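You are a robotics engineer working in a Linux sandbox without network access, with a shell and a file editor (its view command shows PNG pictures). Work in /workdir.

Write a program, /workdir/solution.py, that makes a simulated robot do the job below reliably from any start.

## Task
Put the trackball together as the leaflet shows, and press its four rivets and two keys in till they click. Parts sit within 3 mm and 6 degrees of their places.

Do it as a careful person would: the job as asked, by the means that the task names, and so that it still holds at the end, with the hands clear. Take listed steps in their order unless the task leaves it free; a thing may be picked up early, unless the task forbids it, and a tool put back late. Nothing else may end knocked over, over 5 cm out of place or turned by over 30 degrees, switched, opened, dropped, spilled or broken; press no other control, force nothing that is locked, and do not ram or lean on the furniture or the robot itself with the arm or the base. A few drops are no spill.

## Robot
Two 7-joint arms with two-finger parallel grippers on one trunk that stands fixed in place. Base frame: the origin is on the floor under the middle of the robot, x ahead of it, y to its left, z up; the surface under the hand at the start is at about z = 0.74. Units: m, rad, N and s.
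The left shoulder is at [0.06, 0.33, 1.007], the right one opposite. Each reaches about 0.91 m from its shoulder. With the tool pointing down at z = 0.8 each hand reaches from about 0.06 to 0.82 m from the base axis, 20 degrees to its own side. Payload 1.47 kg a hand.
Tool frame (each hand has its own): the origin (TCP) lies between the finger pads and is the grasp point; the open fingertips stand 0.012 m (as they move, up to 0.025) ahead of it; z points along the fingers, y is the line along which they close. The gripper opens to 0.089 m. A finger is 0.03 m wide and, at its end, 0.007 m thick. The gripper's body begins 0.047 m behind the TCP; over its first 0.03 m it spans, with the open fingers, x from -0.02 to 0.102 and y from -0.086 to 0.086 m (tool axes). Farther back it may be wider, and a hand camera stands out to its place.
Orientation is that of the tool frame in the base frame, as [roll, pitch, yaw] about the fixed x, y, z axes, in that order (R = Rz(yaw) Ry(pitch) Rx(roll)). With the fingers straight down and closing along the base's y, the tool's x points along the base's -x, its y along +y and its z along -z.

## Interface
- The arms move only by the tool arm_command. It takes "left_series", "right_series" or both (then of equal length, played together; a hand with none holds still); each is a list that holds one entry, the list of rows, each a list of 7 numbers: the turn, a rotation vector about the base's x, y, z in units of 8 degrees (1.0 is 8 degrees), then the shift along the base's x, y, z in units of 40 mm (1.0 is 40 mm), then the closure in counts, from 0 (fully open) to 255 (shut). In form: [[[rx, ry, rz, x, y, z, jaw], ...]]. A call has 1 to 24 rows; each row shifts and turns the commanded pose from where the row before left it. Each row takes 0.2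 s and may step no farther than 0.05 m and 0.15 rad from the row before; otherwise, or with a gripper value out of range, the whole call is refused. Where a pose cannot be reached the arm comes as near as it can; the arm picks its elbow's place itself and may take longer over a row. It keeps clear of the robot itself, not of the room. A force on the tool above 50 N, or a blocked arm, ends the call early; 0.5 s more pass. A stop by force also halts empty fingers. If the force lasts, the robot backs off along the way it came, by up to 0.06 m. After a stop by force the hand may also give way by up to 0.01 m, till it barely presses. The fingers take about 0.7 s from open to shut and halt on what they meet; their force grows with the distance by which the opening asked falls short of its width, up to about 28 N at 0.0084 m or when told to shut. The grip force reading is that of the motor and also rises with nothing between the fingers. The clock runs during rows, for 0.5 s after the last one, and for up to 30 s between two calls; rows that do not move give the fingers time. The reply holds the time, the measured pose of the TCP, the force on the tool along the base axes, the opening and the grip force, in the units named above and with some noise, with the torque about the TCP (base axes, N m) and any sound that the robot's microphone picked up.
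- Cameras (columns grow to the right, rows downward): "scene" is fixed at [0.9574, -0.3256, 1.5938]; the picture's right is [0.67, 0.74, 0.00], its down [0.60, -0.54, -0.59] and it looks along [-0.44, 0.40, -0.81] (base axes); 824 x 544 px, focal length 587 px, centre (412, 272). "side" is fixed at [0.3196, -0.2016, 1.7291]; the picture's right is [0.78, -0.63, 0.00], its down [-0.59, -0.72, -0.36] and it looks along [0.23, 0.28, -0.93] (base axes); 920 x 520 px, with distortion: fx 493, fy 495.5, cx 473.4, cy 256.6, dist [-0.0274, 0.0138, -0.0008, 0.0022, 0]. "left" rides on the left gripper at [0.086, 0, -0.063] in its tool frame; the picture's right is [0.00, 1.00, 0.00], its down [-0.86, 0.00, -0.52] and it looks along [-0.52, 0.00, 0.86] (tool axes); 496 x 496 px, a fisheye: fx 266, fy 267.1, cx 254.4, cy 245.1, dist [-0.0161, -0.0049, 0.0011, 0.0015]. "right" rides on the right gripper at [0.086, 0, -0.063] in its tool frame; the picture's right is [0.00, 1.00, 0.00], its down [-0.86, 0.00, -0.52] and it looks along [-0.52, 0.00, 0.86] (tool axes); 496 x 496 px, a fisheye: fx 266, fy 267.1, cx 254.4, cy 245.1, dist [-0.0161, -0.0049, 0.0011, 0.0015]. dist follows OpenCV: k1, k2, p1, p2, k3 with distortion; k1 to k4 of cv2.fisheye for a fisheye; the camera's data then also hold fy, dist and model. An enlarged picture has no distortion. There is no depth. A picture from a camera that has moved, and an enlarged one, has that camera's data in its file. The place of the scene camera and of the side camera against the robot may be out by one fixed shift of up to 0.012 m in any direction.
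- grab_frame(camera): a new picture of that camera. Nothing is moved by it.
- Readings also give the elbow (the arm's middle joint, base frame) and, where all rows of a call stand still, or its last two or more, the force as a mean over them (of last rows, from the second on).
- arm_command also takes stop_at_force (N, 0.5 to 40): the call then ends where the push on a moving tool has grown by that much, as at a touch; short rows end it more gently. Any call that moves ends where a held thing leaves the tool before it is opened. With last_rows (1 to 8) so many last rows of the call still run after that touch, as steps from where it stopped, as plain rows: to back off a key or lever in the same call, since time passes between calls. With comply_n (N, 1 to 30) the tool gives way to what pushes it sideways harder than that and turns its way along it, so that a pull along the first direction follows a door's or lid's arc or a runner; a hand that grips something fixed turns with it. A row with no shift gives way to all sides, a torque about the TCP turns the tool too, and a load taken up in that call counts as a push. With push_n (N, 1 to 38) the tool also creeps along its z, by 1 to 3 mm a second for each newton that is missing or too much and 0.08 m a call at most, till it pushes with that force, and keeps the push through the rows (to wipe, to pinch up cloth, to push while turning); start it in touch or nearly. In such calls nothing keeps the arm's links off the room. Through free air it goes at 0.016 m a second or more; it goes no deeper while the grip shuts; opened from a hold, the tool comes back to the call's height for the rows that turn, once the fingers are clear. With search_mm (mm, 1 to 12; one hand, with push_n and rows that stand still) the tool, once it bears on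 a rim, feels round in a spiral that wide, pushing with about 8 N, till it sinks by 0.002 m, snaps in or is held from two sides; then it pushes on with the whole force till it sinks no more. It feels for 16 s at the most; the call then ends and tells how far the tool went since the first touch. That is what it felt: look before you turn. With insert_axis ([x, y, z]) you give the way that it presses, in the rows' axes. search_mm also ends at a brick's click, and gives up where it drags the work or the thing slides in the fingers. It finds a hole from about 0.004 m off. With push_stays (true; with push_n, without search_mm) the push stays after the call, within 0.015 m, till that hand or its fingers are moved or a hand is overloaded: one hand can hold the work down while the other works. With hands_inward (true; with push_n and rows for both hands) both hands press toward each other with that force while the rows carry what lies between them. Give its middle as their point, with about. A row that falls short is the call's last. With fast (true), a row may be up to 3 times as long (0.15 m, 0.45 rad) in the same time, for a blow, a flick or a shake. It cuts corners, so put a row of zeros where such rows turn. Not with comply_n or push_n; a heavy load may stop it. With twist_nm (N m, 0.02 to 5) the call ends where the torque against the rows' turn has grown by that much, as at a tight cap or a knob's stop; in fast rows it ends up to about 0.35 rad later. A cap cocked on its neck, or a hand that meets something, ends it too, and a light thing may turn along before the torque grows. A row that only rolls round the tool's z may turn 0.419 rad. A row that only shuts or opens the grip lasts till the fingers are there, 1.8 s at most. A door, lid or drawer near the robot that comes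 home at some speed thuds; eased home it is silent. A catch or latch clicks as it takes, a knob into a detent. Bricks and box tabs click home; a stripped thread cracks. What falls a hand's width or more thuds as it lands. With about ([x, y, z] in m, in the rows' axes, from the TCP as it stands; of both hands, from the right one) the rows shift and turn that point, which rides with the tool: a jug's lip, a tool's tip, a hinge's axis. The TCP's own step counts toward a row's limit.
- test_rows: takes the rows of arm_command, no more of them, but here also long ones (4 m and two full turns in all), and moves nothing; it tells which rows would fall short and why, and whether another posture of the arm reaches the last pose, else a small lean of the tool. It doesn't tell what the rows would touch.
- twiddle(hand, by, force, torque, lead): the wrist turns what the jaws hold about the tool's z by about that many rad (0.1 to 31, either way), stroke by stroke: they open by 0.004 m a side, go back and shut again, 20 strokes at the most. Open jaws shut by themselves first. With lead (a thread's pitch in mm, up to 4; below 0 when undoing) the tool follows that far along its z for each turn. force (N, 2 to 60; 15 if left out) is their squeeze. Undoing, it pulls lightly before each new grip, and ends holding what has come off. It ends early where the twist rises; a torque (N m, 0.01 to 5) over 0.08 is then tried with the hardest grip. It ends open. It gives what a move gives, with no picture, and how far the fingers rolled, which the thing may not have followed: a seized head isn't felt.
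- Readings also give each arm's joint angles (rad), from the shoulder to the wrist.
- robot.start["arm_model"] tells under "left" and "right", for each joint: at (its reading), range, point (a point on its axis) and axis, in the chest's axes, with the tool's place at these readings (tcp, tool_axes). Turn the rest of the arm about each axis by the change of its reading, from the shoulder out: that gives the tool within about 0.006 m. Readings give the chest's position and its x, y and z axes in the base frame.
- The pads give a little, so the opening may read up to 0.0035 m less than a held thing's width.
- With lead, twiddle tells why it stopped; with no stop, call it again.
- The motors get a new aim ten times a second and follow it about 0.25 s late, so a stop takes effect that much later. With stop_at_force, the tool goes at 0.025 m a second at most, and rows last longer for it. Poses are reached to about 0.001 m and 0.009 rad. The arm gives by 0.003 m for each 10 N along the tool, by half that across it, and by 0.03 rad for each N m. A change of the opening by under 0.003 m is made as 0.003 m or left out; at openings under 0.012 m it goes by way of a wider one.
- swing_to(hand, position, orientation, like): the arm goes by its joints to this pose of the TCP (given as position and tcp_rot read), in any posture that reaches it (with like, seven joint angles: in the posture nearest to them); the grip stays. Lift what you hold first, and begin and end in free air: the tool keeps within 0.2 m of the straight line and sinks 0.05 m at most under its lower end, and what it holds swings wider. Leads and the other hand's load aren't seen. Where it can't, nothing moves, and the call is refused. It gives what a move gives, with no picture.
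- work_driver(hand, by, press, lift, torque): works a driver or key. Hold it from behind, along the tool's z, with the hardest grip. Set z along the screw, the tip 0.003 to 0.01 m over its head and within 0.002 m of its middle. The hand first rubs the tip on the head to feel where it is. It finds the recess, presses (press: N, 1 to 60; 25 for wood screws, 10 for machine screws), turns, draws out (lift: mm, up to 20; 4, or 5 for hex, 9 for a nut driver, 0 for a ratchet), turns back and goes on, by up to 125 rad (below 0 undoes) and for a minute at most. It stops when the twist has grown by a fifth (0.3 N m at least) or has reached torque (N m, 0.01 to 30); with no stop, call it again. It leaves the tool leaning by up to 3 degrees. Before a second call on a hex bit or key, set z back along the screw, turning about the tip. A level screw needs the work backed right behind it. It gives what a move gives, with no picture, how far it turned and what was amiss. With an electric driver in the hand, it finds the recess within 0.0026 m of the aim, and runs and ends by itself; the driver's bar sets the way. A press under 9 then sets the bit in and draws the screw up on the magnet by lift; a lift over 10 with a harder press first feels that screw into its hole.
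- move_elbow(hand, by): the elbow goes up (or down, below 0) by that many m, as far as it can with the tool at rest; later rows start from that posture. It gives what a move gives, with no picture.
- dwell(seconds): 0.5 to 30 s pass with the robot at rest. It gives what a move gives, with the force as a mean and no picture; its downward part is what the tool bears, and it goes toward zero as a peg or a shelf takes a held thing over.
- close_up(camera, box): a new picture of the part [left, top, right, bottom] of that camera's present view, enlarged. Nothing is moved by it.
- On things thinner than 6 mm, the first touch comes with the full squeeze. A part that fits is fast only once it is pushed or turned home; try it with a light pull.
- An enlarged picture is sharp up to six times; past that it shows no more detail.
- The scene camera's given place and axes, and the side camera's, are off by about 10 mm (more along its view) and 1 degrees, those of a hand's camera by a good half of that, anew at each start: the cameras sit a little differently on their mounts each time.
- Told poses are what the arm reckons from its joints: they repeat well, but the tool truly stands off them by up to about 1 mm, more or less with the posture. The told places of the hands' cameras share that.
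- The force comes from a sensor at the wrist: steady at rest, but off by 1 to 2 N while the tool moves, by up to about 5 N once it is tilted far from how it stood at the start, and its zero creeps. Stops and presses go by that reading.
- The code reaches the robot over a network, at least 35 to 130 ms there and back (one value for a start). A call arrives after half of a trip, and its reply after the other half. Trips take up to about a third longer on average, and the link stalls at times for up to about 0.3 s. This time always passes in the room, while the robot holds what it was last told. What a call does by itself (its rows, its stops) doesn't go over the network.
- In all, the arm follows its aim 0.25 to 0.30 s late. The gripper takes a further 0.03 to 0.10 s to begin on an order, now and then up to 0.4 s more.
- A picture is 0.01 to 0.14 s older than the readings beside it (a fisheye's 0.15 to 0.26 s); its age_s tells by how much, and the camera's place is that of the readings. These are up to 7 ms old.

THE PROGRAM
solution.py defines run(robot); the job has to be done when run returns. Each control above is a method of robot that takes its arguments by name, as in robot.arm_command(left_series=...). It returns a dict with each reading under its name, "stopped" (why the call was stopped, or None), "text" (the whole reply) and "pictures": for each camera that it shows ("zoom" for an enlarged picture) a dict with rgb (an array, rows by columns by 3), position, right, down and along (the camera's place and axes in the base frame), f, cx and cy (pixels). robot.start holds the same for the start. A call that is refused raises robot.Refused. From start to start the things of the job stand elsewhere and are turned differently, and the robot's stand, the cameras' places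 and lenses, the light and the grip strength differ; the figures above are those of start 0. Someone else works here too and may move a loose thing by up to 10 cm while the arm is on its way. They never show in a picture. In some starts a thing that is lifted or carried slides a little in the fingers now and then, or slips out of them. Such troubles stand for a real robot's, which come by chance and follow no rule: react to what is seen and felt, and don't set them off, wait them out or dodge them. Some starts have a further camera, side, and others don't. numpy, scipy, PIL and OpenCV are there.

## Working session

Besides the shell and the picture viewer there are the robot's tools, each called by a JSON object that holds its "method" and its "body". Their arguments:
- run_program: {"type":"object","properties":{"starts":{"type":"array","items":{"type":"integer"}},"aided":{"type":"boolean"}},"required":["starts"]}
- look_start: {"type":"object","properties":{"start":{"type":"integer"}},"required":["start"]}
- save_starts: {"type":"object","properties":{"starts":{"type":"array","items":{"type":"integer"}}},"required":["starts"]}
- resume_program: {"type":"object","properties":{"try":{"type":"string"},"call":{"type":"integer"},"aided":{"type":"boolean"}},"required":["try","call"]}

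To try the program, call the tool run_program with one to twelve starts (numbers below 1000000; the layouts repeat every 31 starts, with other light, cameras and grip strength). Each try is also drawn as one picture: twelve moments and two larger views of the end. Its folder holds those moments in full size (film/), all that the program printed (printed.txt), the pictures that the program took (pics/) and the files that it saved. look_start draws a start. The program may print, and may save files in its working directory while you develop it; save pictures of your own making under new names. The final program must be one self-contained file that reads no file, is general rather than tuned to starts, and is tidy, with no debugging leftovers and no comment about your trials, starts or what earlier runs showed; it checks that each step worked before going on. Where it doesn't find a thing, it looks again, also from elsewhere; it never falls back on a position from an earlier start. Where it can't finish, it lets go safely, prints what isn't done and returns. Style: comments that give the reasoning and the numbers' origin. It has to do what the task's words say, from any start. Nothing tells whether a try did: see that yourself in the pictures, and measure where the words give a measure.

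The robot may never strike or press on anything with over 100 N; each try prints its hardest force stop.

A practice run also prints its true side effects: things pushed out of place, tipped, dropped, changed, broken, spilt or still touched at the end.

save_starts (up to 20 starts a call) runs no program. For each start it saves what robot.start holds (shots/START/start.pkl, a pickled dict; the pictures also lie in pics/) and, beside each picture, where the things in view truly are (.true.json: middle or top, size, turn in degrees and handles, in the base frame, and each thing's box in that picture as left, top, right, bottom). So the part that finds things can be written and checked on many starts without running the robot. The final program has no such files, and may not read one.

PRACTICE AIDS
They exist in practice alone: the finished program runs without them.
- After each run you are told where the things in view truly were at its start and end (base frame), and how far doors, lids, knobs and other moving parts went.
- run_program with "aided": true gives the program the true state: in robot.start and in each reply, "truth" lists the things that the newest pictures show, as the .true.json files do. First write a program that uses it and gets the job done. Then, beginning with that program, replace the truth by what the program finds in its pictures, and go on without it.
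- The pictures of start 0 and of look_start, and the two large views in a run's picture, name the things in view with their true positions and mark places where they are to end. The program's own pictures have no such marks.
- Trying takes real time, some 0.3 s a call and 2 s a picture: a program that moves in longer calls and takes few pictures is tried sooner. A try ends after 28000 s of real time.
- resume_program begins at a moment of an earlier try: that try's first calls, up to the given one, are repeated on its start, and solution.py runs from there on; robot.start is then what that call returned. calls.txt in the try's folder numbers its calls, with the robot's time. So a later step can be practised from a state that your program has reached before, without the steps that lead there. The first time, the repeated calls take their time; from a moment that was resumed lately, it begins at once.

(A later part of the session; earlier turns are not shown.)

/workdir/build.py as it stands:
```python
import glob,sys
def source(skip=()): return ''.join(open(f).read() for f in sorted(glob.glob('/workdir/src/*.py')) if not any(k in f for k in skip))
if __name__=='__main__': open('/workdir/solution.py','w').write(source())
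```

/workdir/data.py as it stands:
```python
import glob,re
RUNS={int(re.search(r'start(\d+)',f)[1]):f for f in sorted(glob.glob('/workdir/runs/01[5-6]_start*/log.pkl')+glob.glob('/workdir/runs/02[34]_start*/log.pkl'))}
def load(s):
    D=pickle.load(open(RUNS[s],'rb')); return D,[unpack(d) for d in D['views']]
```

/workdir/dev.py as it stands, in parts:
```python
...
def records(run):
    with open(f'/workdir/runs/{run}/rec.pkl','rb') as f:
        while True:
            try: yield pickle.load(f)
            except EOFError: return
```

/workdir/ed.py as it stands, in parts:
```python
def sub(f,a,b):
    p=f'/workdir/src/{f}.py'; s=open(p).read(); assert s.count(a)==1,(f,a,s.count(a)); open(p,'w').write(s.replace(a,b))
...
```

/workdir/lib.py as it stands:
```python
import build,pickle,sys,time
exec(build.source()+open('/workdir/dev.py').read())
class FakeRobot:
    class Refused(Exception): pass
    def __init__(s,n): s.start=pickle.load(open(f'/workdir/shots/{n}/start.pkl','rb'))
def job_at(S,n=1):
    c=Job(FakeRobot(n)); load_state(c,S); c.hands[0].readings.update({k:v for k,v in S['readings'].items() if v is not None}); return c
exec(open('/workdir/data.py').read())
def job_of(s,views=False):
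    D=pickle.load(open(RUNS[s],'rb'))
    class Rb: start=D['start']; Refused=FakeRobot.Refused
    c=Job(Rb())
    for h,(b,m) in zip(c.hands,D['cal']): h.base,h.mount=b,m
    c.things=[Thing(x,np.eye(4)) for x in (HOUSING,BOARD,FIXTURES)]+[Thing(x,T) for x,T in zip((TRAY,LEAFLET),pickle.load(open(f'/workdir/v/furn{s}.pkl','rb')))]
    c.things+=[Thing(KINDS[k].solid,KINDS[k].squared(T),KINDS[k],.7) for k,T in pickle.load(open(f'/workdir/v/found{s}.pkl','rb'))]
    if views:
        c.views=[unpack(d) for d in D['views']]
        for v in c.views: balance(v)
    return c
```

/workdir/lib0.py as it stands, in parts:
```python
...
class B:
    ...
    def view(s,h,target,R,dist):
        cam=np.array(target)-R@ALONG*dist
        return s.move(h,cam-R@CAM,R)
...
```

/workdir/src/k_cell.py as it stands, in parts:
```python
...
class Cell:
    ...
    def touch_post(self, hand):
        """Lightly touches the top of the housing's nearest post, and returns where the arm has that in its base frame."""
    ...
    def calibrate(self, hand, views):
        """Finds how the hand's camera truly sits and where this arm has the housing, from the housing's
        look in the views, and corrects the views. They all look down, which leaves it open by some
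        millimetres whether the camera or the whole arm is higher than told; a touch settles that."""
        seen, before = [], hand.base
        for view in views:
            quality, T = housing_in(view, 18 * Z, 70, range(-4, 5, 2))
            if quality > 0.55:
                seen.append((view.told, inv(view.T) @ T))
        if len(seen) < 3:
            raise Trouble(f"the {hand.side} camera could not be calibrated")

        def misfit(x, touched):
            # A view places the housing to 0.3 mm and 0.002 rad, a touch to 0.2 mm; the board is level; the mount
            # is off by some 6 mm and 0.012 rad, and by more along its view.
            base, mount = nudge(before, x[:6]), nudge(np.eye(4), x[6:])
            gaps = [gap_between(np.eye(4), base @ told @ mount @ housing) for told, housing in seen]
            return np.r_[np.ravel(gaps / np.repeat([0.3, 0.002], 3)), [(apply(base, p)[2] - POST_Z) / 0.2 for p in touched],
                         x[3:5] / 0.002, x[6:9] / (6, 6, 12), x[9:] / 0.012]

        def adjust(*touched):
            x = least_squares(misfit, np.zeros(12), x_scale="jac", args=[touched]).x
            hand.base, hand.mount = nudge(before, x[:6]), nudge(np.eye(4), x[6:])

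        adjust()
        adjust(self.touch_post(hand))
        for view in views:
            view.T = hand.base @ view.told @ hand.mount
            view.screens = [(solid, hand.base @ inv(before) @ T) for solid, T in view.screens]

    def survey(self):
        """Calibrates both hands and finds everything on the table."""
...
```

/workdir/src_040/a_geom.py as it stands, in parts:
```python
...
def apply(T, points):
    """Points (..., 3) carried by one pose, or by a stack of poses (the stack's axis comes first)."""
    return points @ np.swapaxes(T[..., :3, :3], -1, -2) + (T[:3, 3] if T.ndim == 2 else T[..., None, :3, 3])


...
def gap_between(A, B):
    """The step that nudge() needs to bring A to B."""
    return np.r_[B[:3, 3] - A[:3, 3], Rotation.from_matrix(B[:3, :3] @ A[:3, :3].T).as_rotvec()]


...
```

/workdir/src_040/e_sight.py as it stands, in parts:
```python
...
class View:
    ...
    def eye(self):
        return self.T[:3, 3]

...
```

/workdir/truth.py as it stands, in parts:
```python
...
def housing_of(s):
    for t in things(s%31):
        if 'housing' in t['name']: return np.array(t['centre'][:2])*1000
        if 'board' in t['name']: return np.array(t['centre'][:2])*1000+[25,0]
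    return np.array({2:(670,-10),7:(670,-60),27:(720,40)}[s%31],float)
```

```bash
cd /workdir && cat > e2.py <<'EOF'
from ed import *
sub('k_cell','        adjust(self.touch_post(hand))\n','')
sub('k_cell','''for solid, T in view.screens]
''','''for solid, T in view.screens]
        adjust(self.touch_post(hand))
''')
EOF
python3 e2.py && sed -n '/def touch_post/,/def survey/p' src/k_cell.py && sed -n '/def press/,$p' src/m_work.py && python3 mk.py r9.py
```

```text
    def touch_post(self, hand):
        """Lightly touches the top of the housing's nearest post, and returns where the arm has that in its base frame."""
        hold = self.tips_over([hand], self.things[0], apply(POSTS[hand.sign > 0], POST_Z * Z), 12)
        if self.feel_to(hand, shift(z=-12) @ hold.tool, GUARD_N, speed=10):
            raise Trouble(f"the {hand.side} hand did not meet the housing's post")
        point = (inv(hand.base) @ hand.tool @ inv(hold.grip))[:3, 3]
        hand.move(shift(z=25) @ hand.tool, speed=40)
        return point

    def calibrate(self, hand, views):
        """Finds how the hand's camera truly sits and where this arm has the housing, from the housing's
        look in the views, and corrects the views. They all look down, which leaves it open by some
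        millimetres whether the camera or the whole arm is higher than told; a touch settles that."""
        seen, before = [], hand.base
        for view in views:
            quality, T = housing_in(view, 18 * Z, 70, range(-4, 5, 2))
            if quality > 0.55:
                seen.append((view.told, inv(view.T) @ T))
        if len(seen) < 3:
            raise Trouble(f"the {hand.side} camera could not be calibrated")

        def misfit(x, touched):
            # A view places the housing to 0.3 mm and 0.002 rad, a touch to 0.2 mm; the board is level; the mount
            # is off by some 6 mm and 0.012 rad, and by more along its view.
            base, mount = nudge(before, x[:6]), nudge(np.eye(4), x[6:])
            gaps = [gap_between(np.eye(4), base @ told @ mount @ housing) for told, housing in seen]
            return np.r_[np.ravel(gaps / np.repeat([0.3, 0.002], 3)), [(apply(base, p)[2] - POST_Z) / 0.2 for p in touched],
                         x[3:5] / 0.002, x[6:9] / (6, 6, 12), x[9:] / 0.012]

        def adjust(*touched):
            x = least_squares(misfit, np.zeros(12), x_scale="jac", args=[touched]).x
            hand.base, hand.mount = nudge(before, x[:6]), nudge(np.eye(4), x[6:])

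        adjust()
        for view in views:
            view.T = hand.base @ view.told @ hand.mount
            view.screens = [(solid, hand.base @ inv(before) @ T) for solid, T in view.screens]
        adjust(self.touch_post(hand))

    def survey(self):
    def press(self, part, force):
        """Presses a rivet or key straight down with the shut fingertips, and returns what was heard."""
        hold = self.tips_over(self.hands, part, apply(part.T, part.solid.hull[:, 2].max() * Z), 6)
        hand = hold.hand
        hand.sounds.clear()
        # A stretched arm gives by up to 0.7 mm for each newton; the stroke is long enough to end by its force.
        hand.move(shift(z=-3 - 0.7 * force) @ hold.tool, speed=8, stop_at_force=force)
        hand.move(shift(z=25) @ hand.tool, speed=40)
        return list(hand.sounds)
```

{"method": "run_program", "body": {"starts": [143,132,136,133,129,131]}}

```text
start 143: the program ran to its end; ended at 384 s after 250 calls; force stops 0; side effects: none; picture: runs/041_start143/film.png
truly, at the start (base frame, m): encoder roller middle [0.433, 0.218, 0.756], turned 178.0 degrees; encoder roller middle [0.515, 0.24, 0.76], turned 89.0 degrees; idler roller middle [0.619, 0.167, 0.758], turned 105.0 degrees; optical sensor middle [0.475, 0.048, 0.766], turned 121.0 degrees; optical sensor middle [0.655, 0.346, 0.766], turned -46.0 degrees; click switch middle [0.45, 0.34, 0.76], turned -73.0 degrees; click switch middle [0.619, 0.232, 0.76], turned 135.0 degrees; yellow ball middle [0.447, 0.132, 0.779], turned -27.0 degrees; trackball cover middle [0.667, -0.167, 0.766], turned 3.0 degrees; push rivet middle [0.495, -0.15, 0.757], turned 79.0 degrees; push rivet middle [0.679, -0.063, 0.757], turned -151.0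 degrees; push rivet middle [0.61, -0.3, 0.745], turned 147.0 degrees; push rivet middle [0.647, -0.272, 0.757], turned -177.0 degrees; click key middle [0.493, -0.103, 0.76], turned -32.0 degrees; click key middle [0.507, -0.299, 0.75], turned -144.0 degrees; trackball housing middle [0.62, 0.04, 0.777], turned -90.0 degrees
truly, at the end (base frame, m): encoder roller middle [0.657, 0.032, 0.774], turned -90.0 degrees; encoder roller middle [0.624, 0.065, 0.774], turned 180.0 degrees; idler roller middle [0.607, 0.015, 0.774], turned -45.0 degrees; optical sensor middle [0.673, 0.013, 0.773], turned -90.0 degrees; optical sensor middle [0.655, 0.346, 0.766], turned -46.0 degrees; click switch middle [0.45, 0.34, 0.76], turned -73.0 degrees; click switch middle [0.619, 0.232, 0.76], turned 135.0 degrees; yellow ball middle [0.447, 0.132, 0.779], turned -27.0 degrees; trackball cover middle [0.667, -0.167, 0.766], turned 3.0 degrees; push rivet middle [0.496, -0.15, 0.757], turned 3.0 degrees; push rivet middle [0.68, -0.064, 0.757], turned -70.0 degrees; push rivet middle [0.61, -0.3, 0.745], turned 147.0 degrees; push rivet middle [0.647, -0.273, 0.757], turned -91.0 degrees; click key middle [0.493, -0.103, 0.76], turned -32.0 degrees; click key middle [0.507, -0.299, 0.75], turned -144.0 degrees
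Step 3, put in the idler: the idler is not where it was.
The trackball is together, and its rivets and keys have clicked.

start 132: the program ran to its end; ended at 381 s after 249 calls; force stops 0; side effects: none; picture: runs/041_start132/film.png
truly, at the start (base frame, m): encoder roller middle [0.603, 0.204, 0.76], turned -87.0 degrees; encoder roller middle [0.698, 0.043, 0.755], turned -169.0 degrees; idler roller middle [0.459, 0.337, 0.748], turned -73.0 degrees; optical sensor middle [0.72, 0.213, 0.747], turned -73.0 degrees; optical sensor middle [0.72, 0.255, 0.756], turned -130.0 degrees; click switch middle [0.411, 0.269, 0.76], turned -2.0 degrees; click switch middle [0.437, 0.143, 0.76], turned -34.0 degrees; yellow ball middle [0.396, -0.098, 0.779], turned 21.0 degrees; trackball cover middle [0.617, -0.2, 0.766], turned -29.0 degrees; push rivet middle [0.49, -0.149, 0.761], turned -90.0 degrees; push rivet middle [0.462, -0.222, 0.757], turned 50.0 degrees; push rivet middle [0.499, -0.342, 0.746], turned -70.0 degrees; push rivet middle [0.46, -0.103, 0.757], turned 6.0 degrees; click key middle [0.439, -0.28, 0.76], turned 3.0 degrees; click key middle [0.468, -0.368, 0.75], turned 109.0 degrees; trackball housing middle [0.57, -0.01, 0.777], turned -90.0 degrees
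truly, at the end (base frame, m): encoder roller middle [0.607, -0.017, 0.774], turned -92.0 degrees; encoder roller middle [0.575, 0.016, 0.774], turned -180.0 degrees; idler roller middle [0.557, -0.034, 0.774], turned 135.0 degrees; optical sensor middle [0.72, 0.213, 0.747], turned -73.0 degrees; optical sensor middle [0.623, -0.037, 0.773], turned -90.0 degrees; click switch middle [0.411, 0.269, 0.76], turned -2.0 degrees; click switch middle [0.437, 0.143, 0.76], turned -34.0 degrees; yellow ball middle [0.396, -0.098, 0.779], turned 21.0 degrees; trackball cover middle [0.617, -0.2, 0.766], turned -29.0 degrees; push rivet middle [0.49, -0.149, 0.761], turned -90.0 degrees; push rivet middle [0.462, -0.222, 0.757], turned 50.0 degrees; push rivet middle [0.499, -0.342, 0.746], turned -70.0 degrees; push rivet middle [0.46, -0.103, 0.757], turned 6.0 degrees; click key middle [0.439, -0.28, 0.76], turned 3.0 degrees; click key middle [0.468, -0.368, 0.75], turned 109.0 degrees
The trackball is together, and its rivets and keys have clicked.

start 136: the program ran to its end; ended at 350 s after 231 calls; force stops 0; side effects: none; picture: runs/041_start136/film.png
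truly, at the start (base frame, m): encoder roller middle [0.707, 0.327, 0.75], turned -167.0 degrees; encoder roller middle [0.44, -0.061, 0.756], turned -142.0 degrees; idler roller middle [0.73, 0.25, 0.758], turned -141.0 degrees; optical sensor middle [0.476, 0.206, 0.766], turned 4.0 degrees; optical sensor middle [0.762, 0.145, 0.756], turned -85.0 degrees; click switch middle [0.433, 0.203, 0.75], turned -44.0 degrees; click switch middle [0.395, -0.012, 0.75], turned 94.0 degrees; yellow ball middle [0.472, 0.106, 0.779], turned 81.0 degrees; trackball cover middle [0.654, -0.24, 0.766], turned -105.0 degrees; push rivet middle [0.516, -0.258, 0.757], turned 37.0 degrees; push rivet middle [0.705, -0.119, 0.757], turned -105.0 degrees; push rivet middle [0.626, -0.114, 0.757], turned -26.0 degrees; push rivet middle [0.484, -0.204, 0.757], turned 25.0 degrees; click key middle [0.489, -0.315, 0.76], turned -151.0 degrees; click key middle [0.485, -0.25, 0.76], turned -90.0 degrees; trackball housing middle [0.62, -0.01, 0.777], turned -90.0 degrees
truly, at the end (base frame, m): encoder roller middle [0.625, 0.016, 0.774], turned -180.0 degrees; encoder roller middle [0.657, -0.017, 0.774], turned -92.0 degrees; idler roller middle [0.607, -0.034, 0.774], turned -45.0 degrees; optical sensor middle [0.674, -0.037, 0.773], turned -90.0 degrees; optical sensor middle [0.762, 0.145, 0.756], turned -85.0 degrees; click switch middle [0.433, 0.203, 0.75], turned -44.0 degrees; click switch middle [0.395, -0.012, 0.75], turned 94.0 degrees; yellow ball middle [0.472, 0.106, 0.779], turned 81.0 degrees; trackball cover middle [0.654, -0.24, 0.766], turned -105.0 degrees; push rivet middle [0.516, -0.258, 0.757], turned 37.0 degrees; push rivet middle [0.705, -0.119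, 0.757], turned -105.0 degrees; push rivet middle [0.626, -0.114, 0.757], turned -26.0 degrees; push rivet middle [0.484, -0.204, 0.757], turned 25.0 degrees; click key middle [0.489, -0.315, 0.76], turned -151.0 degrees; click key middle [0.485, -0.25, 0.76], turned -90.0 degrees
The trackball is together, and its rivets and keys have clicked.

start 133: the program ran to its end; ended at 759 s after 457 calls; force stops 0; side effects: none; picture: runs/041_start133/film.png
truly, at the start (base frame, m): encoder roller middle [0.599, 0.431, 0.75], turned 46.0 degrees; encoder roller middle [0.658, 0.272, 0.76], turned -164.0 degrees; idler roller middle [0.504, 0.165, 0.748], turned 97.0 degrees; optical sensor middle [0.745, 0.275, 0.766], turned 86.0 degrees; optical sensor middle [0.824, 0.174, 0.766], turned 53.0 degrees; click switch middle [0.825, 0.348, 0.76], turned -79.0 degrees; click switch middle [0.595, 0.276, 0.76], turned -7.0 degrees; yellow ball middle [0.519, 0.022, 0.769], turned -6.0 degrees; trackball cover middle [0.777, -0.111, 0.766], turned 91.0 degrees; push rivet middle [0.594, -0.2, 0.757], turned -172.0 degrees; push rivet middle [0.601, -0.148, 0.757], turned -41.0 degrees; push rivet middle [0.722, -0.248, 0.745], turned -42.0 degrees; push rivet middle [0.674, -0.254, 0.745], turned -87.0 degrees; click key middle [0.585, -0.08, 0.76], turned -90.0 degrees; click key middle [0.603, -0.006, 0.76], turned -158.0 degrees; trackball kit board middle [0.695, 0.09, 0.752], turned -90.0 degrees
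truly, at the end (base frame, m): encoder roller middle [0.723, 0.116, 0.774], turned -180.0 degrees; encoder roller middle [0.756, 0.084, 0.774], turned -91.0 degrees; idler roller middle [0.708, 0.067, 0.774], turned 135.0 degrees; optical sensor middle [0.744, 0.276, 0.766], turned 86.0 degrees; optical sensor middle [0.773, 0.064, 0.773], turned -90.0 degrees; click switch middle [0.824, 0.349, 0.76], turned -79.0 degrees; click switch middle [0.595, 0.277, 0.76], turned -7.0 degrees; yellow ball middle [0.519, 0.022, 0.769], turned -6.0 degrees; trackball cover middle [0.777, -0.11, 0.766], turned 91.0 degrees; push rivet middle [0.593, -0.198, 0.757], turned 98.0 degrees; push rivet middle [0.601, -0.147, 0.757], turned 48.0 degrees; push rivet middle [0.722, -0.248, 0.745], turned -42.0 degrees; push rivet middle [0.674, -0.254, 0.745], turned -87.0 degrees; click key middle [0.585, -0.079, 0.76], turned -90.0 degrees; click key middle [0.603, -0.005, 0.76], turned -158.0 degrees
Step 3, put in the idler: the idler is not rightly in the fingers.
Step 3, put in the idler: the left arm did not get there (stopped (left hand): the held thing left the tool; t
Step 4, put in the sensor: the sensor would not go in as it was held.
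The trackball is together, and its rivets and keys have clicked.

start 129: the program ran to its end; ended at 363 s after 230 calls; force stops 0; side effects: none; picture: runs/041_start129/film.png
truly, at the start (base frame, m): encoder roller middle [0.604, 0.141, 0.76], turned 108.0 degrees; encoder roller middle [0.542, 0.187, 0.755], turned 7.0 degrees; idler roller middle [0.571, 0.302, 0.758], turned -79.0 degrees; optical sensor middle [0.602, 0.028, 0.766], turned -33.0 degrees; optical sensor middle [0.858, 0.286, 0.756], turned 59.0 degrees; click switch middle [0.607, 0.218, 0.76], turned 170.0 degrees; click switch middle [0.835, 0.202, 0.76], turned 9.0 degrees; yellow ball middle [0.721, 0.317, 0.779], turned -67.0 degrees; trackball cover middle [0.75, -0.165, 0.766], turned -90.0 degrees; push rivet middle [0.589, -0.109, 0.757], turned -8.0 degrees; push rivet middle [0.64, -0.071, 0.757], turned -152.0 degrees; push rivet middle [0.606, -0.189, 0.757], turned -54.0 degrees; push rivet middle [0.604, -0.05, 0.757], turned 178.0 degrees; click key middle [0.742, -0.301, 0.753], turned 14.0 degrees; click key middle [0.586, -0.304, 0.753], turned 17.0 degrees; trackball kit board middle [0.695, 0.04, 0.752], turned -90.0 degrees
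truly, at the end (base frame, m): encoder roller middle [0.756, 0.033, 0.774], turned -90.0 degrees; encoder roller middle [0.724, 0.066, 0.774], turned 180.0 degrees; idler roller middle [0.708, 0.016, 0.774], turned 135.0 degrees; optical sensor middle [0.774, 0.013, 0.773], turned -90.0 degrees; optical sensor middle [0.858, 0.286, 0.756], turned 59.0 degrees; click switch middle [0.607, 0.218, 0.76], turned 170.0 degrees; click switch middle [0.835, 0.202, 0.76], turned 9.0 degrees; yellow ball middle [0.721, 0.317, 0.779], turned -67.0 degrees; trackball cover middle [0.75, -0.165, 0.766], turned -90.0 degrees; push rivet middle [0.589, -0.111, 0.757], turned -85.0 degrees; push rivet middle [0.641, -0.072, 0.757], turned -76.0 degrees; push rivet middle [0.605, -0.19, 0.757], turned -143.0 degrees; push rivet middle [0.603, -0.052, 0.757], turned -102.0 degrees; click key middle [0.742, -0.301, 0.753], turned 14.0 degrees; click key middle [0.586, -0.304, 0.753], turned 17.0 degrees
The trackball is together, and its rivets and keys have clicked.

start 131: the program ran to its end; ended at 373 s after 235 calls; force stops 0; side effects: none; picture: runs/041_start131/film.png
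truly, at the start (base frame, m): encoder roller middle [0.562, 0.105, 0.76], turned 35.0 degrees; encoder roller middle [0.647, 0.194, 0.76], turned -118.0 degrees; idler roller middle [0.56, 0.28, 0.748], turned 178.0 degrees; optical sensor middle [0.557, 0.051, 0.766], turned -104.0 degrees; optical sensor middle [0.671, 0.043, 0.766], turned 160.0 degrees; click switch middle [0.651, 0.097, 0.76], turned 55.0 degrees; click switch middle [0.548, 0.198, 0.76], turned 69.0 degrees; yellow ball middle [0.827, 0.227, 0.769], turned -81.0 degrees; trackball cover middle [0.7, -0.265, 0.766], turned -90.0 degrees; push rivet middle [0.57, -0.42, 0.746], turned -174.0 degrees; push rivet middle [0.506, -0.406, 0.747], turned 41.0 degrees; push rivet middle [0.621, -0.424, 0.745], turned -148.0 degrees; push rivet middle [0.537, -0.181, 0.757], turned -27.0 degrees; click key middle [0.546, -0.301, 0.76], turned 60.0 degrees; click key middle [0.64, -0.378, 0.76], turned 55.0 degrees; trackball kit board middle [0.645, -0.06, 0.752], turned -90.0 degrees
truly, at the end (base frame, m): encoder roller middle [0.707, -0.067, 0.774], turned -90.0 degrees; encoder roller middle [0.675, -0.034, 0.774], turned -180.0 degrees; idler roller middle [0.657, -0.085, 0.774], turned 135.0 degrees; optical sensor middle [0.724, -0.087, 0.773], turned -90.0 degrees; optical sensor middle [0.671, 0.043, 0.766], turned 160.0 degrees; click switch middle [0.651, 0.097, 0.76], turned 55.0 degrees; click switch middle [0.548, 0.198, 0.76], turned 69.0 degrees; yellow ball middle [0.827, 0.227, 0.769], turned -81.0 degrees; trackball cover middle [0.7, -0.265, 0.766], turned -90.0 degrees; push rivet middle [0.57, -0.42, 0.746], turned -174.0 degrees; push rivet middle [0.506, -0.406, 0.747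], turned 41.0 degrees; push rivet middle [0.621, -0.424, 0.745], turned -148.0 degrees; push rivet middle [0.538, -0.18, 0.757], turned 58.0 degrees; click key middle [0.546, -0.301, 0.76], turned 60.0 degrees; click key middle [0.64, -0.378, 0.76], turned 55.0 degrees
The trackball is together, and its rivets and keys have clicked.
```

```bash
cd /workdir; cat > t76.py <<'EOF'
from lib import *
import glob,truth
for f in sorted(glob.glob('runs/041_start*/rec.pkl')):
    run=f.split('/')[1]; s=int(run.split('start')[1]); r=next(records(run))
    H=np.r_[truth.housing_of(s%31),750]; S=r['state']
    print(run,*[f"{apply(b,H).round(1)} tilt {(gap_between(np.eye(4),b)[3:]*57).round(2)} m {m[:3,3].round(1)}" for b,m,*_ in S['hands']])
EOF
python3 t76.py; for s in 143 133; do echo == $s; grep -v "stock 8" runs/041_start$s/log.txt | cut -c1-190; done; for s in 132 136 129 131; do echo == $s; grep -E "^    \[|feel|register" runs/041_start$s/log.txt | cut -c1-150; done
```

```text
041_start129 [-0.6  0.2 -0.5] tilt [0.07 0.08 0.04] m [-2.1  5.7 13.1] [ 0.  -0.2  0.1] tilt [ 0.07 -0.01 -0.26] m [1.5 2.3 2.3]
041_start131 [-0.1 -0.3  0.2] tilt [0.02 0.07 0.09] m [ 3.6 -2.8 -2.2] [-0.1 -1.1  0.1] tilt [ 0.04  0.08 -0.22] m [-4.1 -1.2  2.6]
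041_start132 [ 0.2  0.4 -0.1] tilt [ 0.07 -0.07  0.09] m [ 3.1 -3.  -3.2] [-1.8  0.3 -0.4] tilt [-0.08  0.05  0.08] m [ 1.3 -1.4  0.4]
041_start133 [-0.6  0.1  0.9] tilt [ 0.1  -0.07 -0.13] m [-1.  -3.7 -5.8] [-0.8 -0.3  0.2] tilt [ 0.03  0.05 -0.23] m [-2.   4.1 -2.1]
041_start136 [ 0.4 -0.7  0.1] tilt [ 0.11 -0.07 -0.26] m [ 2.7 -2.5  4.4] [-0.  -0.9  0.2] tilt [-0.03  0.04 -0.  ] m [-1.2 -1.7 -8. ]
041_start143 [-1.9  0.2 -0.5] tilt [0.05 0.16 0.01] m [-1.8 -2.   2.7] [ 0.6 -1.1  0.3] tilt [ 0.02 -0.02 -0.21] m [ 4.1 -2.2  5.9]
== 143
    [45] 6.0 FORCE tip [-60.6, 63.5, 60.3] gap 0.0
    [46] 6.0 FORCE tip [-60.5, 63.4, 60.4] gap 0.0
    [86] 6.0 FORCE tip [-60.4, -62.7, 55.0] gap 0.0
    [87] 6.0 FORCE tip [-60.4, -62.7, 55.0] gap 0.0
== 0 encoder 0 t 87 call 88 cpu 55 MB 259
  took encoder [-186.9, 178.2, 5.8] left 41.1 gap 40.9 lean 9 cost 1.8 match 0.79 of 0.75 off [-1.8, 0.6, -0.0] pic 0 
  held [0.0, -0.3, 0.0, 0.2, 0.0, -0.1] 0.92 pic 1
  register [-1.4, -0.6, -0.6, 0.1]
  feel True 2 drop 0.0 lean 15 | -0.5,0.1,1.3~ -0.4,0.0,0.4~
  audit 0:0.81/0.1,-0.2,0 base [-0.4, -0.5, -0.0] pic 2
== 1 encoder 0 t 177 call 125 cpu 63 MB 259
  took encoder [-104.9, 199.8, 10.5] left 41.1 gap 40.9 lean 8 cost 1.8 match 0.83 of 0.71 off [-1.1, 0.5, 0.0] pic 3 
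  held [0.1, -1.7, 0.6, 0.1, -6.0, 0.0] 0.85 pic 4
  register [-1.3, 0.9, -0.2, 0.1]
  feel True 2 drop 0.0 lean 21 | 0.1,-0.6,1.7~ -0.0,-0.7,-0.5~
  audit 0:0.82/0.1,-0.2,0 1:0.83/0.7,0.0,0 base [-0.4, -0.5, -0.0] pic 5
== 2 idler 0 t 222 call 156 cpu 69 MB 259
  took idler [-0.9, 127.1, 7.9] left 34.2 gap 42.7 lean 1 cost 1.9 match 0.67 of 0.66 off [-2.2, -0.7, -0.1] pic 6 the idler is not where it was
Step 3, put in the idler: the idler is not where it was.
  stock 4 gone [] new idl[-2,127,8]0.65/1
== 2 idler 1 t 254 call 175 cpu 73 MB 259
  took idler [-2.3, 126.6, 7.6] left 34.2 gap 33.9 lean 1 cost 1.9 match 0.7 of 0.65 off [-0.7, 0.8, -0.0] pic 7 
  held [0.2, 0.2, 0.3, 0.0, -0.0, 0.1] 0.83 pic 8
  register [-0.4, -0.0, -0.2, 0.1]
  feel True 2 drop 0.0 lean 15 | 0.6,-0.1,2.2~ 0.4,-0.2,-0.5~
  audit 0:0.81/0.1,-0.2,0 1:0.83/0.6,0.0,0 2:0.84/0.8,-0.1,1 base [-0.6, -0.4, -0.0] pic 9
== 3 sensor 0 t 307 call 207 cpu 78 MB 259
  took sensor [-145.5, 8.1, 16.6] left 22.0 gap 22.0 lean 15 cost 1.8 match 0.84 of 0.76 off [-1.0, -0.8, 0.0] pic 10 
  held [-0.3, 0.1, -1.0, -0.4, -1.0, 0.0] 0.78 pic 11
  register [0.1, 1.1, -0.1, -0.0]
  feel True 2 drop 0.0 lean 16 | 0.2,-0.5,2.1~ -0.1,-0.2,0.6~
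  audit 0:0.80/0.2,-0.1,0 1:0.83/0.6,0.1,0 2:0.84/0.8,-0.1,1 3:0.76/0.3,-0.2,1 base [-0.5, -0.4, -0.0] pic 12
  audit 0:0.80/0.2,-0.2,0 1:0.83/0.6,0.0,0 2:0.83/0.8,-0.1,1 3:0.76/0.3,-0.2,1 base [-0.6, -0.2, -0.1] pic 13
The trackball is together, and its rivets and keys have clicked.
== 133
    [45] 6.0 FORCE tip [-60.6, 62.9, 53.3] gap 0.0
    [46] 6.0 FORCE tip [-60.5, 62.7, 53.3] gap 0.0
    [86] 6.0 FORCE tip [-60.7, -63.3, 55.4] gap 0.0
    [87] 6.0 FORCE tip [-60.8, -63.4, 55.4] gap 0.0
== 0 encoder 0 t 88 call 88 cpu 52 MB 234
  took encoder [-61.6, 181.4, 10.4] left 41.1 gap 40.8 lean 7 cost 2.0 match 0.79 of 0.64 off [-0.9, 0.5, -0.0] pic 0 
  held [-1.5, -0.1, -0.0, -0.1, -0.0, 0.1] 0.92 pic 1
  register [-0.7, -0.1, -0.2, 0.0]
  feel True 2 drop 0.0 lean 15 | 0.0,-0.2,2.0~ 0.1,-0.1,0.1~
  audit 0:0.72/0.0,-0.1,1 base [-0.7, 0.3, -0.0] pic 2
== 1 encoder 0 t 180 call 125 cpu 59 MB 248
  took encoder [-120.5, 341.2, 0.1] left 41.1 gap 40.8 lean 60 cost 7.7 match 0.87 of 0.69 off [2.2, 0.4, 0.1] pic 3 
  held [-0.0, -0.6, -0.6, -0.1, -0.0, -0.1] 0.83 pic 4
  register [-0.5, 0.5, -0.3, -0.0]
  feel True 2 drop 0.0 lean 0 | -0.6,-0.4,2.2~ 0.4,-0.5,-0.4~
  audit 0:0.71/0.0,-0.0,1 1:0.72/0.2,0.2,1 base [-0.8, 0.2, 0.0] pic 5
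== 2 idler 0 t 233 call 160 cpu 64 MB 248
  took idler [-216.2, 75.0, -1.8] left 34.2 gap 0.0 lean 0 cost 1.8 match 0.81 of 0.7 off [-0.1, 1.3, -0.0] pic 6 the idler is not rightly in the fingers
Step 3, put in the idler: the idler is not rightly in the fingers.
  stock 4 gone ['switch'] new swi[-125,187,10]0.65/1 idl[-203,134,-2]0.58/1
== 2 idler 1 t 268 call 183 cpu 70 MB 248
  took idler [-202.9, 133.9, -1.9] left 34.2 gap 34.0 lean 1 cost 1.8 match 0.77 of 0.58 off [0.4, 0.0, -0.0] pic 7 
Step 3, put in the idler: the left arm did not get there (stopped (left hand): the held thing left the tool; the commanded pose is now the measured one).
  stock 4 gone [] new idl[-114,67,8]0.57/2
== 2 idler 2 t 314 call 211 cpu 74 MB 255
  took idler [-114.2, 67.3, 7.7] left 34.2 gap 34.0 lean 2 cost 2.0 match 0.68 of 0.57 off [-0.0, 0.0, -0.0] pic 8 
  held [-0.2, -0.7, 1.1, 0.0, 0.0, -0.1] 0.83 pic 9
  register [0.3, 1.0, -0.2, 0.0]
  feel True 2 drop 0.0 lean 15 | 0.5,0.1,1.5~ 0.7,0.1,-0.6~
  audit 0:0.71/0.1,-0.1,1 1:0.73/0.3,0.1,1 2:0.70/0.6,-0.3,0 base [-1.0, 0.2, 0.0] pic 10
== 3 sensor 0 t 362 call 242 cpu 79 MB 255
  took sensor [104.6, 83.9, 16.4] left 22.0 gap 22.0 lean 30 cost 2.8 match 0.84 of 0.71 off [-0.3, 0.0, 0.0] pic 11 
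  laid down [-55.0, 226.4, 16.0] lean 30 
  audit 0:0.71/0.1,-0.1,1 1:0.72/0.3,0.2,1 2:0.69/0.7,-0.3,0 base [-0.9, 0.4, 0.0] pic 12
== 3 sensor 1 t 431 call 270 cpu 142 MB 527
  took sensor [-55.0, 224.4, 16.0] left 22.0 gap 22.0 lean 30 cost 2.3 match 0.9 of 0.71 off [-0.1, 1.8, 0.0] pic 13 
  held [-0.1, 0.3, -0.1, -0.0, 1.2, -0.1] 0.58 pic 14
  register [0.7, 0.9, -0.1, 0.0]
  feel False 31 drop 0.0 lean 29 | -1.0,1.0,5.4 1.7,-0.8,5.0~ -0.3,-0.7,5.0 -0.4,1.2,4.9~ .. 1.1,-0.2,5.1 1.0,0.1,5.1 -0.2,1.2,5.0~ 0.2,0.7,35.4~
  held [0.1, 0.3, 0.1, -0.1, 0.3, -0.0] 0.58 pic 15
  register [0.4, 0.4, -0.1, -0.1]
  feel False 31 drop 0.0 lean 29 | -0.9,1.3,5.2 -0.5,-0.6,6.1~ -0.6,-0.8,5.0~ 1.7,-1.4,4.8 .. 0.2,0.0,4.9~ 0.7,-0.1,5.0 0.3,0.0,4.9~ 1.1,-0.5,34.8~
  held [0.1, 0.0, 0.2, -0.0, -0.1, 0.0] 0.59 pic 16
  register [0.4, 1.1, -0.0, 0.0]
  feel False 31 drop 0.0 lean 29 | -1.4,0.9,4.8 1.5,-1.3,4.8~ 0.4,-0.3,4.7 -1.0,0.5,4.8 .. -0.5,-0.2,4.8~ 0.0,-0.4,5.1 0.4,-0.0,5.0~ 1.1,-1.6,35.1~
Step 4, put in the sensor: the sensor would not go in as it was held.
    [398] 4.0 FORCE tip [-54.4, 235.1, 23.0] gap 22.0
    [399] 4.0 FORCE tip [-54.5, 235.0, 22.8] gap 22.0
  laid down [-55.0, 226.4, 16.0] lean 30 
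  stock 4 gone ['sensor'] new sen[-54,223,17]0.68/0 sen[25,186,16]0.64/0
== 3 sensor 2 t 678 call 414 cpu 160 MB 527
  took sensor [-53.9, 223.5, 16.7] left 22.0 gap 22.0 lean 30 cost 2.3 match 0.84 of 0.68 off [-0.1, -0.1, 0.0] pic 17 
  held [-0.1, 0.1, -0.1, 0.5, 0.3, -0.1] 0.7 pic 18
  register [-0.6, 0.8, -0.3, 0.0]
  feel True 2 drop 0.0 lean 31 | -0.1,0.2,3.3~ 0.2,0.1,-0.3~
  audit 0:0.70/0.5,-0.0,1 1:0.72/0.2,0.2,1 2:0.69/0.6,-0.4,0 3:0.67/0.5,-0.6,1 base [-1.3, 1.1, 0.1] pic 19
  audit 0:0.71/0.5,-0.0,1 1:0.72/0.2,0.2,1 2:0.70/0.5,-0.4,0 3:0.68/0.5,-0.6,1 base [-1.3, 1.2, 0.1] pic 20
The trackball is together, and its rivets and keys have clicked.
== 132
    [45] 6.0 FORCE tip [-60.3, 62.8, 52.4] gap 0.0
    [46] 6.0 FORCE tip [-60.4, 62.9, 52.4] gap 0.0
    [86] 6.0 FORCE tip [-61.3, -63.3, 57.9] gap 0.0
    [87] 6.0 FORCE tip [-61.3, -63.2, 57.9] gap 0.0
  register [0.3, 0.3, 0.2, 0.0]
  feel True 2 drop 0.0 lean 0 | -0.4,0.8,1.8~ -0.1,0.7,0.3
    [138] 4.0 FORCE tip [-60.1, 223.8, 10.4] gap 25.1
  register [0.5, 0.4, -0.0, 0.0]
  feel True 2 drop 0.0 lean 15 | 0.4,0.0,1.7~ 0.2,0.1,0.0
  register [-0.3, 0.8, 0.1, -0.2]
  feel True 2 drop 0.0 lean 0 | -0.2,0.6,1.0~ -0.1,0.3,-0.0~
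  register [0.3, 0.1, -0.0, -0.0]
  feel True 2 drop 0.0 lean 15 | -0.1,0.2,2.9~ 0.2,0.5,-0.1
== 136
    [45] 6.0 FORCE tip [-59.8, 62.6, 51.3] gap 0.0
    [46] 6.0 FORCE tip [-60.4, 62.7, 51.2] gap 0.0
    [86] 6.0 FORCE tip [-60.8, -62.9, 54.6] gap 0.0
    [87] 6.0 FORCE tip [-60.8, -62.9, 54.6] gap 0.0
  register [-0.4, -0.4, -0.1, 0.0]
  feel True 2 drop 0.0 lean 15 | 0.8,0.3,2.3~ 0.4,0.3,0.6
  register [0.4, 0.4, 0.2, 0.0]
  feel True 2 drop 0.0 lean 0 | -0.3,-0.2,1.1~ 0.2,-0.2,0.2~
  register [0.2, 0.5, 0.1, 0.1]
  feel True 2 drop 0.0 lean 15 | 0.4,-0.1,1.3~ 0.2,-0.0,0.0~
  register [0.6, 0.1, -0.1, 0.1]
  feel True 2 drop 0.0 lean 16 | 0.2,-0.3,2.8~ -0.2,0.2,0.3~
== 129
    [45] 6.0 FORCE tip [-61.2, 63.1, 53.6] gap 0.0
    [46] 6.0 FORCE tip [-61.1, 62.8, 53.6] gap 0.0
    [86] 6.0 FORCE tip [-60.1, -63.2, 53.4] gap 0.0
    [87] 6.0 FORCE tip [-60.1, -63.2, 53.4] gap 0.0
  register [0.1, 0.3, -0.1, 0.0]
  feel True 2 drop 0.0 lean 30 | 0.3,0.3,0.8~ 0.5,0.2,0.3~
  register [-0.1, -0.1, -0.0, 0.0]
  feel True 3 drop 1.2 lean 30 | 0.1,0.3,3.3 1.1,-0.3,1.4~ 1.2,-0.3,0.3~
  register [-0.2, 0.3, -0.0, -0.0]
  feel True 2 drop 0.0 lean 15 | 0.5,-0.1,1.6~ 0.8,-0.3,-0.5~
  register [0.5, -0.1, -0.1, -0.0]
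  feel True 2 drop 0.0 lean 29 | 0.1,0.5,2.7~ 0.0,-0.1,-0.3~
== 131
    [45] 6.0 FORCE tip [-60.6, 62.5, 54.1] gap 0.0
    [46] 6.0 FORCE tip [-60.5, 62.5, 54.1] gap 0.0
    [86] 6.0 FORCE tip [-60.4, -63.4, 54.9] gap 0.0
    [87] 6.0 FORCE tip [-60.4, -63.3, 54.9] gap 0.0
  register [0.1, -0.8, 0.1, 0.1]
  feel True 2 drop 0.0 lean 15 | 0.0,-0.4,2.0~ 0.1,-0.3,-0.3~
  register [-0.9, 0.1, 0.2, 0.1]
  feel True 2 drop 1.2 lean 30 | 0.1,-0.0,1.9~ 0.2,-0.0,0.6~
  register [0.2, -0.5, 0.1, -0.0]
  feel True 2 drop 0.0 lean 15 | 0.4,-0.2,1.5~ 0.9,-0.1,-0.3~
  register [-0.2, -0.1, 0.0, 0.1]
  feel True 2 drop 0.0 lean 15 | 0.3,0.2,3.6~ 0.1,0.2,-0.2~
```

```bash
cd /workdir && cat pic.py; python3 pic.py 041/133:13,14,15,17,18; grep -h "^==" runs/040_start*/log.txt | awk '{print $NF}' | sort -n | uniq | tail -5; for s in 124 129 131 132 133 134 136 137 142 144 145; do echo == $s; grep -E -B3 "^Step" runs/040_start$s/log.txt | grep -v "^--" | grep -v "^== " | grep -v register | cut -c1-170; done 2>/dev/null | head -120
```

```text
import cv2,numpy as np,sys
def pic(run,n):
    im=cv2.imread(f'runs/{run}/steps{n//20}.jpg'); k=n%20; return im[k//5*300:k//5*300+300,k%5*300:k%5*300+300]
ims=[pic(a.split(':')[0].replace('/','_start'),int(n)) for a in sys.argv[1:] for n in a.split(':')[1].split(',')]
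while len(ims)%5: ims.append(ims[0]*0)
cv2.imwrite('v/m.png',np.vstack([np.hstack(ims[i:i+5]) for i in range(0,len(ims),5)]))
612
658
661
676
692
== 124
  feel True 8 drop 6.0 lean 1 | -0.1,0.3,12.6~ 0.9,-0.5,12.6 1.0,-0.2,12.5 -1.0,0.8,12.6~ 0.1,-1.1,12.8 -0.5,-0.2,12.9 0.6,0.2,9.4~ 0.8,0.5,5.4~
  audit 8:0.93/0.2,0.5,0 9:0.84/0.4,0.6,1 10:0.84/0.2,0.6,1 11:0.89/0.2,0.6,1 12:0.86/0.1,0.8,1 13:0.73/0.3,2.3,3 base [0.2, -0.0, 0.1] pic 43
Step 15, put in the key: no key is to be seen.
  stock 4 gone [] new 
  stock 8 gone [] new 
Step 15, put in the key: no key is to be seen.
== 129
  laid down [10.3, -266.9, 12.7] lean 0 
  took key [10.3, -266.9, 12.7] right 36 gap 45.0 lean 45 cost 3.0 match 0.65 of 0.59 off [0.2, -0.6, 0.0] pic 46 the key is not where it was
Step 15, put in the key: the key is not where it was.
  laid down [5.0, -210.0, 10.0] lean 60 
  took key [5.0, -210.0, 10.0] right 28 gap 0.0 lean 15 cost 2.4 match 0.77 of 0.6 off [0.9, -0.9, 0.0] pic 48 the key is not rightly in the fingers
Step 15, put in the key: the key is not rightly in the fingers.
== 131
  audit 8:0.89/0.3,0.1,0 9:0.76/0.4,0.3,2 10:0.78/0.3,0.2,1 11:0.84/0.2,0.5,2 12:0.82/0.2,0.4,1 13:0.63/0.2,3.5,3 base [-0.2, 0.1, 0.0] pic 41
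  took key [-29.9, -318.4, 9.9] right 28 gap 37.2 lean 1 cost 1.9 match 0.25 of 0.59 off [0.8, -0.5, 0.0] pic 42 the key is not where it was
Step 15, put in the key: the key is not where it was.
== 132
  took sensor [150.3, 223.1, -2.3] left 22.0 gap 22.0 lean 2 cost 2.5 match 0.85 of 0.62 off [1.1, 0.2, 0.0] pic 13 
  laid down [-54.1, 224.8, 5.0] lean 0 the left arm did not get there (stopped (left hand): the held thing left the tool; the commanded pose is now the measured one)
Step 5, put in the sensor: the left arm did not get there (stopped (left hand): the held thing left the tool; the commanded pose is now the measured one).
    [266] 4.0 FORCE tip [-37.7, 219.5, 8.7] gap 0.0
    [267] 4.0 FORCE tip [-36.0, 219.5, 8.7] gap 0.0
  laid down [-54.2, 224.7, 5.4] lean 1 the sensor is not rightly in the fingers
Step 5, put in the sensor: the sensor is not rightly in the fingers.
    [442] 6.0 FORCE tip [24.8, -230.2, 35.3] gap 37.5
    [443] 6.0 FORCE tip [25.3, -230.2, 35.4] gap 37.5
  took cover [46.9, -190.2, 16.7] right 29.8 gap 37.5 lean 20 cost 2.7 match 0.91 of 0.85 off [0.1, -0.9, -0.0] pic 28 the hand met something on its way down
Step 9, put in the cover: the hand met something on its way down.
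    [464] 6.0 FORCE tip [26.1, -228.6, 36.3] gap 37.5
  took cover [46.9, -190.2, 16.7] right 29.8 gap 28.8 lean 20 cost 2.7 match 0.9 of 0.85 off [-0.2, -0.0, 0.2] pic 29 
Step 9, put in the cover: the right arm did not get there (stopped (right hand): the held thing left the tool; the commanded pose is now the measured one).
  feel True 2 drop 7.0 lean 29 | -0.2,-0.0,13.3~ -0.3,-0.1,10.6
  audit 8:0.93/0.9,0.2,0 9:0.86/0.4,1.5,1 10:0.85/0.4,9.7,2 base [-0.0, -0.5, -0.3] pic 38
Step 11, put in the rivet: not in its place: rivet.
    [635] 6.0 FORCE tip [-70.0, -335.0, 3.6] gap 18.3
    [636] 6.0 FORCE tip [-69.8, -335.0, 3.8] gap 18.3
  took rivet [-71.2, -332.5, -4.1] right 14.0 gap 18.3 lean 26 cost 12.0 match 0.9 of 0.82 off [-0.3, -0.7, -0.0] pic 42 the hand met something on its way down
Step 12, put in the rivet: the hand met something on its way down.
    [690] 6.0 FORCE tip [-119.0, -204.1, 4.4] gap 14.9
  took rivet [-108.9, -212.3, 7.2] right 5.9 gap 5.9 lean 1 cost 4.4 match 0.85 of 0.78 off [-0.0, -0.6, -0.0] pic 46 
  laid down [6.4, -165.4, 6.9] lean 0 the right arm did not get there (stopped (right hand): the held thing left the tool; the commanded pose is now the measured one)
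Step 13, put in the rivet: the right arm did not get there (stopped (right hand): the held thing left the tool; the commanded pose is now the measured one).
== 133
  audit 0:0.72/0.3,-0.0,1 base [-0.3, 0.2, 0.0] pic 2
  took encoder [-120.6, 341.1, 0.5] left 41.1 gap 40.8 lean 60 cost 7.2 match 0.89 of 0.7 off [1.0, 0.9, 0.0] pic 3 
Step 2, put in the encoder: the left arm did not get there (stopped (left hand): the held thing left the tool; the commanded pose is now the measured one).
  took cover [57.0, -201.1, 16.7] right 46.5 gap 45.6 lean 20 cost 3.0 match 0.95 of 0.89 off [-0.4, -0.5, 0.0] pic 26 
    [395]  the held thing left the tool; the commanded pose is now the measured o tip [52.7, -150.4, 66.9] gap 0.0
  laid down [35.0, -180.0, 0.0] lean 20 the cover is not rightly in the fingers
Step 9, put in the cover: the cover is not rightly in the fingers.
    [508] 6.0 FORCE tip [23.4, -221.2, 41.5] gap 37.2
    [509] 6.0 FORCE tip [23.2, -221.5, 41.5] gap 37.6
  took cover [35.0, -180.0, 16.5] right 29.8 gap 37.6 lean 30 cost 3.1 match 0.9 of 0.86 off [-0.4, -0.4, 0.1] pic 28 the hand met something on its way down
Step 9, put in the cover: the hand met something on its way down.
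  laid down [6.4, -270.0, 5.5] lean 3 
  took rivet [6.5, -270.0, 5.5] left 14.0 gap 0.0 lean 53 cost 6.1 match 0.86 of 0.8 off [-0.3, 0.4, -0.0] pic 39 the rivet is not rightly in the fingers
Step 12, put in the rivet: the rivet is not rightly in the fingers.
== 134
  audit 0:0.71/0.5,-0.0,1 base [0.4, -0.1, -0.0] pic 2
  took encoder [-120.6, 324.1, 5.7] left 41.1 gap 0.0 lean 7 cost 2.1 match 0.85 of 0.72 off [-0.2, -0.2, -0.0] pic 3 the encoder is not rightly in the fingers
Step 2, put in the encoder: the encoder is not rightly in the fingers.
== 136
  audit 0:0.79/0.3,-0.0,0 base [0.1, -0.0, -0.0] pic 2
  took encoder [88.0, 338.5, -0.5] left 2.0 gap 1.1 lean 7 cost 6.3 match 0.81 of 0.62 off [1.0, -0.2, 0.0] pic 3 the encoder is not rightly in the fingers
Step 2, put in the encoder: the encoder is not rightly in the fingers.
  stock 4 gone ['idler'] new enc[89,336,1]0.64/173 idl[111,259,9]0.59/0
  took encoder [88.5, 336.4, 0.8] left 2.0 gap 0.0 lean 16 cost 6.6 match 0.87 of 0.64 off [0.7, -0.8, 0.0] pic 4 the encoder is not rightly in the fingers
Step 2, put in the encoder: the encoder is not rightly in the fingers.
  audit 0:0.78/0.2,-0.1,0 1:0.78/0.5,0.0,0 2:0.77/0.6,-0.2,0 3:0.75/0.5,-0.2,2 4:0.74/0.9,-0.2,2 5:0.82/0.6,0.3,1 base [0.2, -0.1, -0.0] pic 19
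  took switch [-187.2, 213.1, 0.3] left 12 gap 4.8 lean 14 cost 2.2 match 0.83 of 0.71 off [1.2, 0.8, 0.0] pic 20 the switch is not rightly in the fingers
Step 7, put in the switch: the switch is not rightly in the fingers.
  held [-0.4, -1.5, -0.5, 0.0, -0.1, 0.0] 0.84 pic 22
  feel the switch is not rightly in the fingers 5 drop 0.0 lean 15 | 0.2,-0.2,6.4 -0.1,0.3,5.1~ -1.0,0.1,4.1~ -0.5,0.1,3.6 !-0.5,0.3,3.6~
Step 7, put in the switch: the switch is not rightly in the fingers.
  laid down [-26.7, 203.7, 10.0] lean 30 
  took switch [-26.7, 203.7, 10.0] left 12 gap 20.9 lean 60 cost 4.2 match 0.32 of 0.75 off [-0.2, -0.3, 0.0] pic 24 the switch is not where it was
Step 7, put in the switch: the switch is not where it was.
== 137
  audit 0:0.70/0.4,-0.1,1 1:0.72/0.5,-0.1,0 2:0.72/0.8,-0.2,1 3:0.72/0.9,-0.2,1 base [0.5, 0.0, -0.1] pic 11
  took sensor [85.0, 191.3, 16.7] left 22.0 gap 22.0 lean 15 cost 2.3 match 0.78 of 0.67 off [-0.3, 1.0, 0.0] pic 12 
Step 5, put in the sensor: the left arm did not get there (stopped (left hand): the held thing left the tool; the commanded pose is now the measured one).
  took rivet [-87.1, -341.5, -4.1] right 14.0 gap 14.1 lean 13 cost 5.4 match 0.9 of 0.77 off [-0.8, -0.2, -0.0] pic 35 
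  held [-2.2, 0.0, -2.8, 0.1, -0.3, -0.2] 0.89 pic 36
Step 12, put in the rivet: the rivet would not go in as it was held.
== 142
  laid down [-55.7, 286.5, 11.2] lean 31 
  took sensor [-54.0, 285.5, 11.2] left 5.6 gap 0.0 lean 31 cost 4.4 match 0.77 of 0.69 off [0.6, 2.6, 0.2] pic 14 the sensor is not rightly in the fingers
Step 5, put in the sensor: the sensor is not rightly in the fingers.
== 144
== 145
  took rivet [24.1, -108.8, 7.3] right 14.0 gap 14.1 lean 40 cost 4.6 match 0.9 of 0.79 off [1.5, -0.6, 0.0] pic 33 
  laid down [4.6, -253.6, 5.5] lean 57 the right arm did not get there (stopped (right hand): the held thing left the tool; the commanded pose is now the measured one)
Step 12, put in the rivet: the right arm did not get there (stopped (right hand): the held thing left the tool; the commanded pose is now the measured one).
  audit 8:0.92/0.9,0.5,0 9:0.82/0.6,2.0,1 10:0.82/0.5,1.8,1 11:0.86/0.5,2.1,1 base [0.3, -0.7, 0.2] pic 36
  took rivet [-125.7, -106.5, 7.1] right 14.0 gap 0.0 lean 0 cost 3.0 match 0.88 of 0.75 off [1.4, 0.5, -0.0] pic 37 the rivet is not rightly in the fingers
Step 13, put in the rivet: the rivet is not rightly in the fingers.
  feel True 21 drop 6.0 lean 0 | -0.1,0.1,13.0~ 1.1,-1.0,11.5 0.9,-0.6,11.3 !1.6,-0.7,10.6~ .. 1.3,0.2,6.8 !1.5,-0.3,6.5~ 1.6,-0.4,6.5 1.6,-0.1,6.4
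  audit 8:0.92/0.1,0.6,0 9:0.81/0.2,0.9,1 10:0.83/0.1,0.7,1 11:0.87/0.4,1.0,1 12:0.86/0.2,0.8,2 13:0.67/1.4,7.4,18 base [0.7, 0.2, -0.0] pic 44
Step 14, put in the key: not in its place: key.
```

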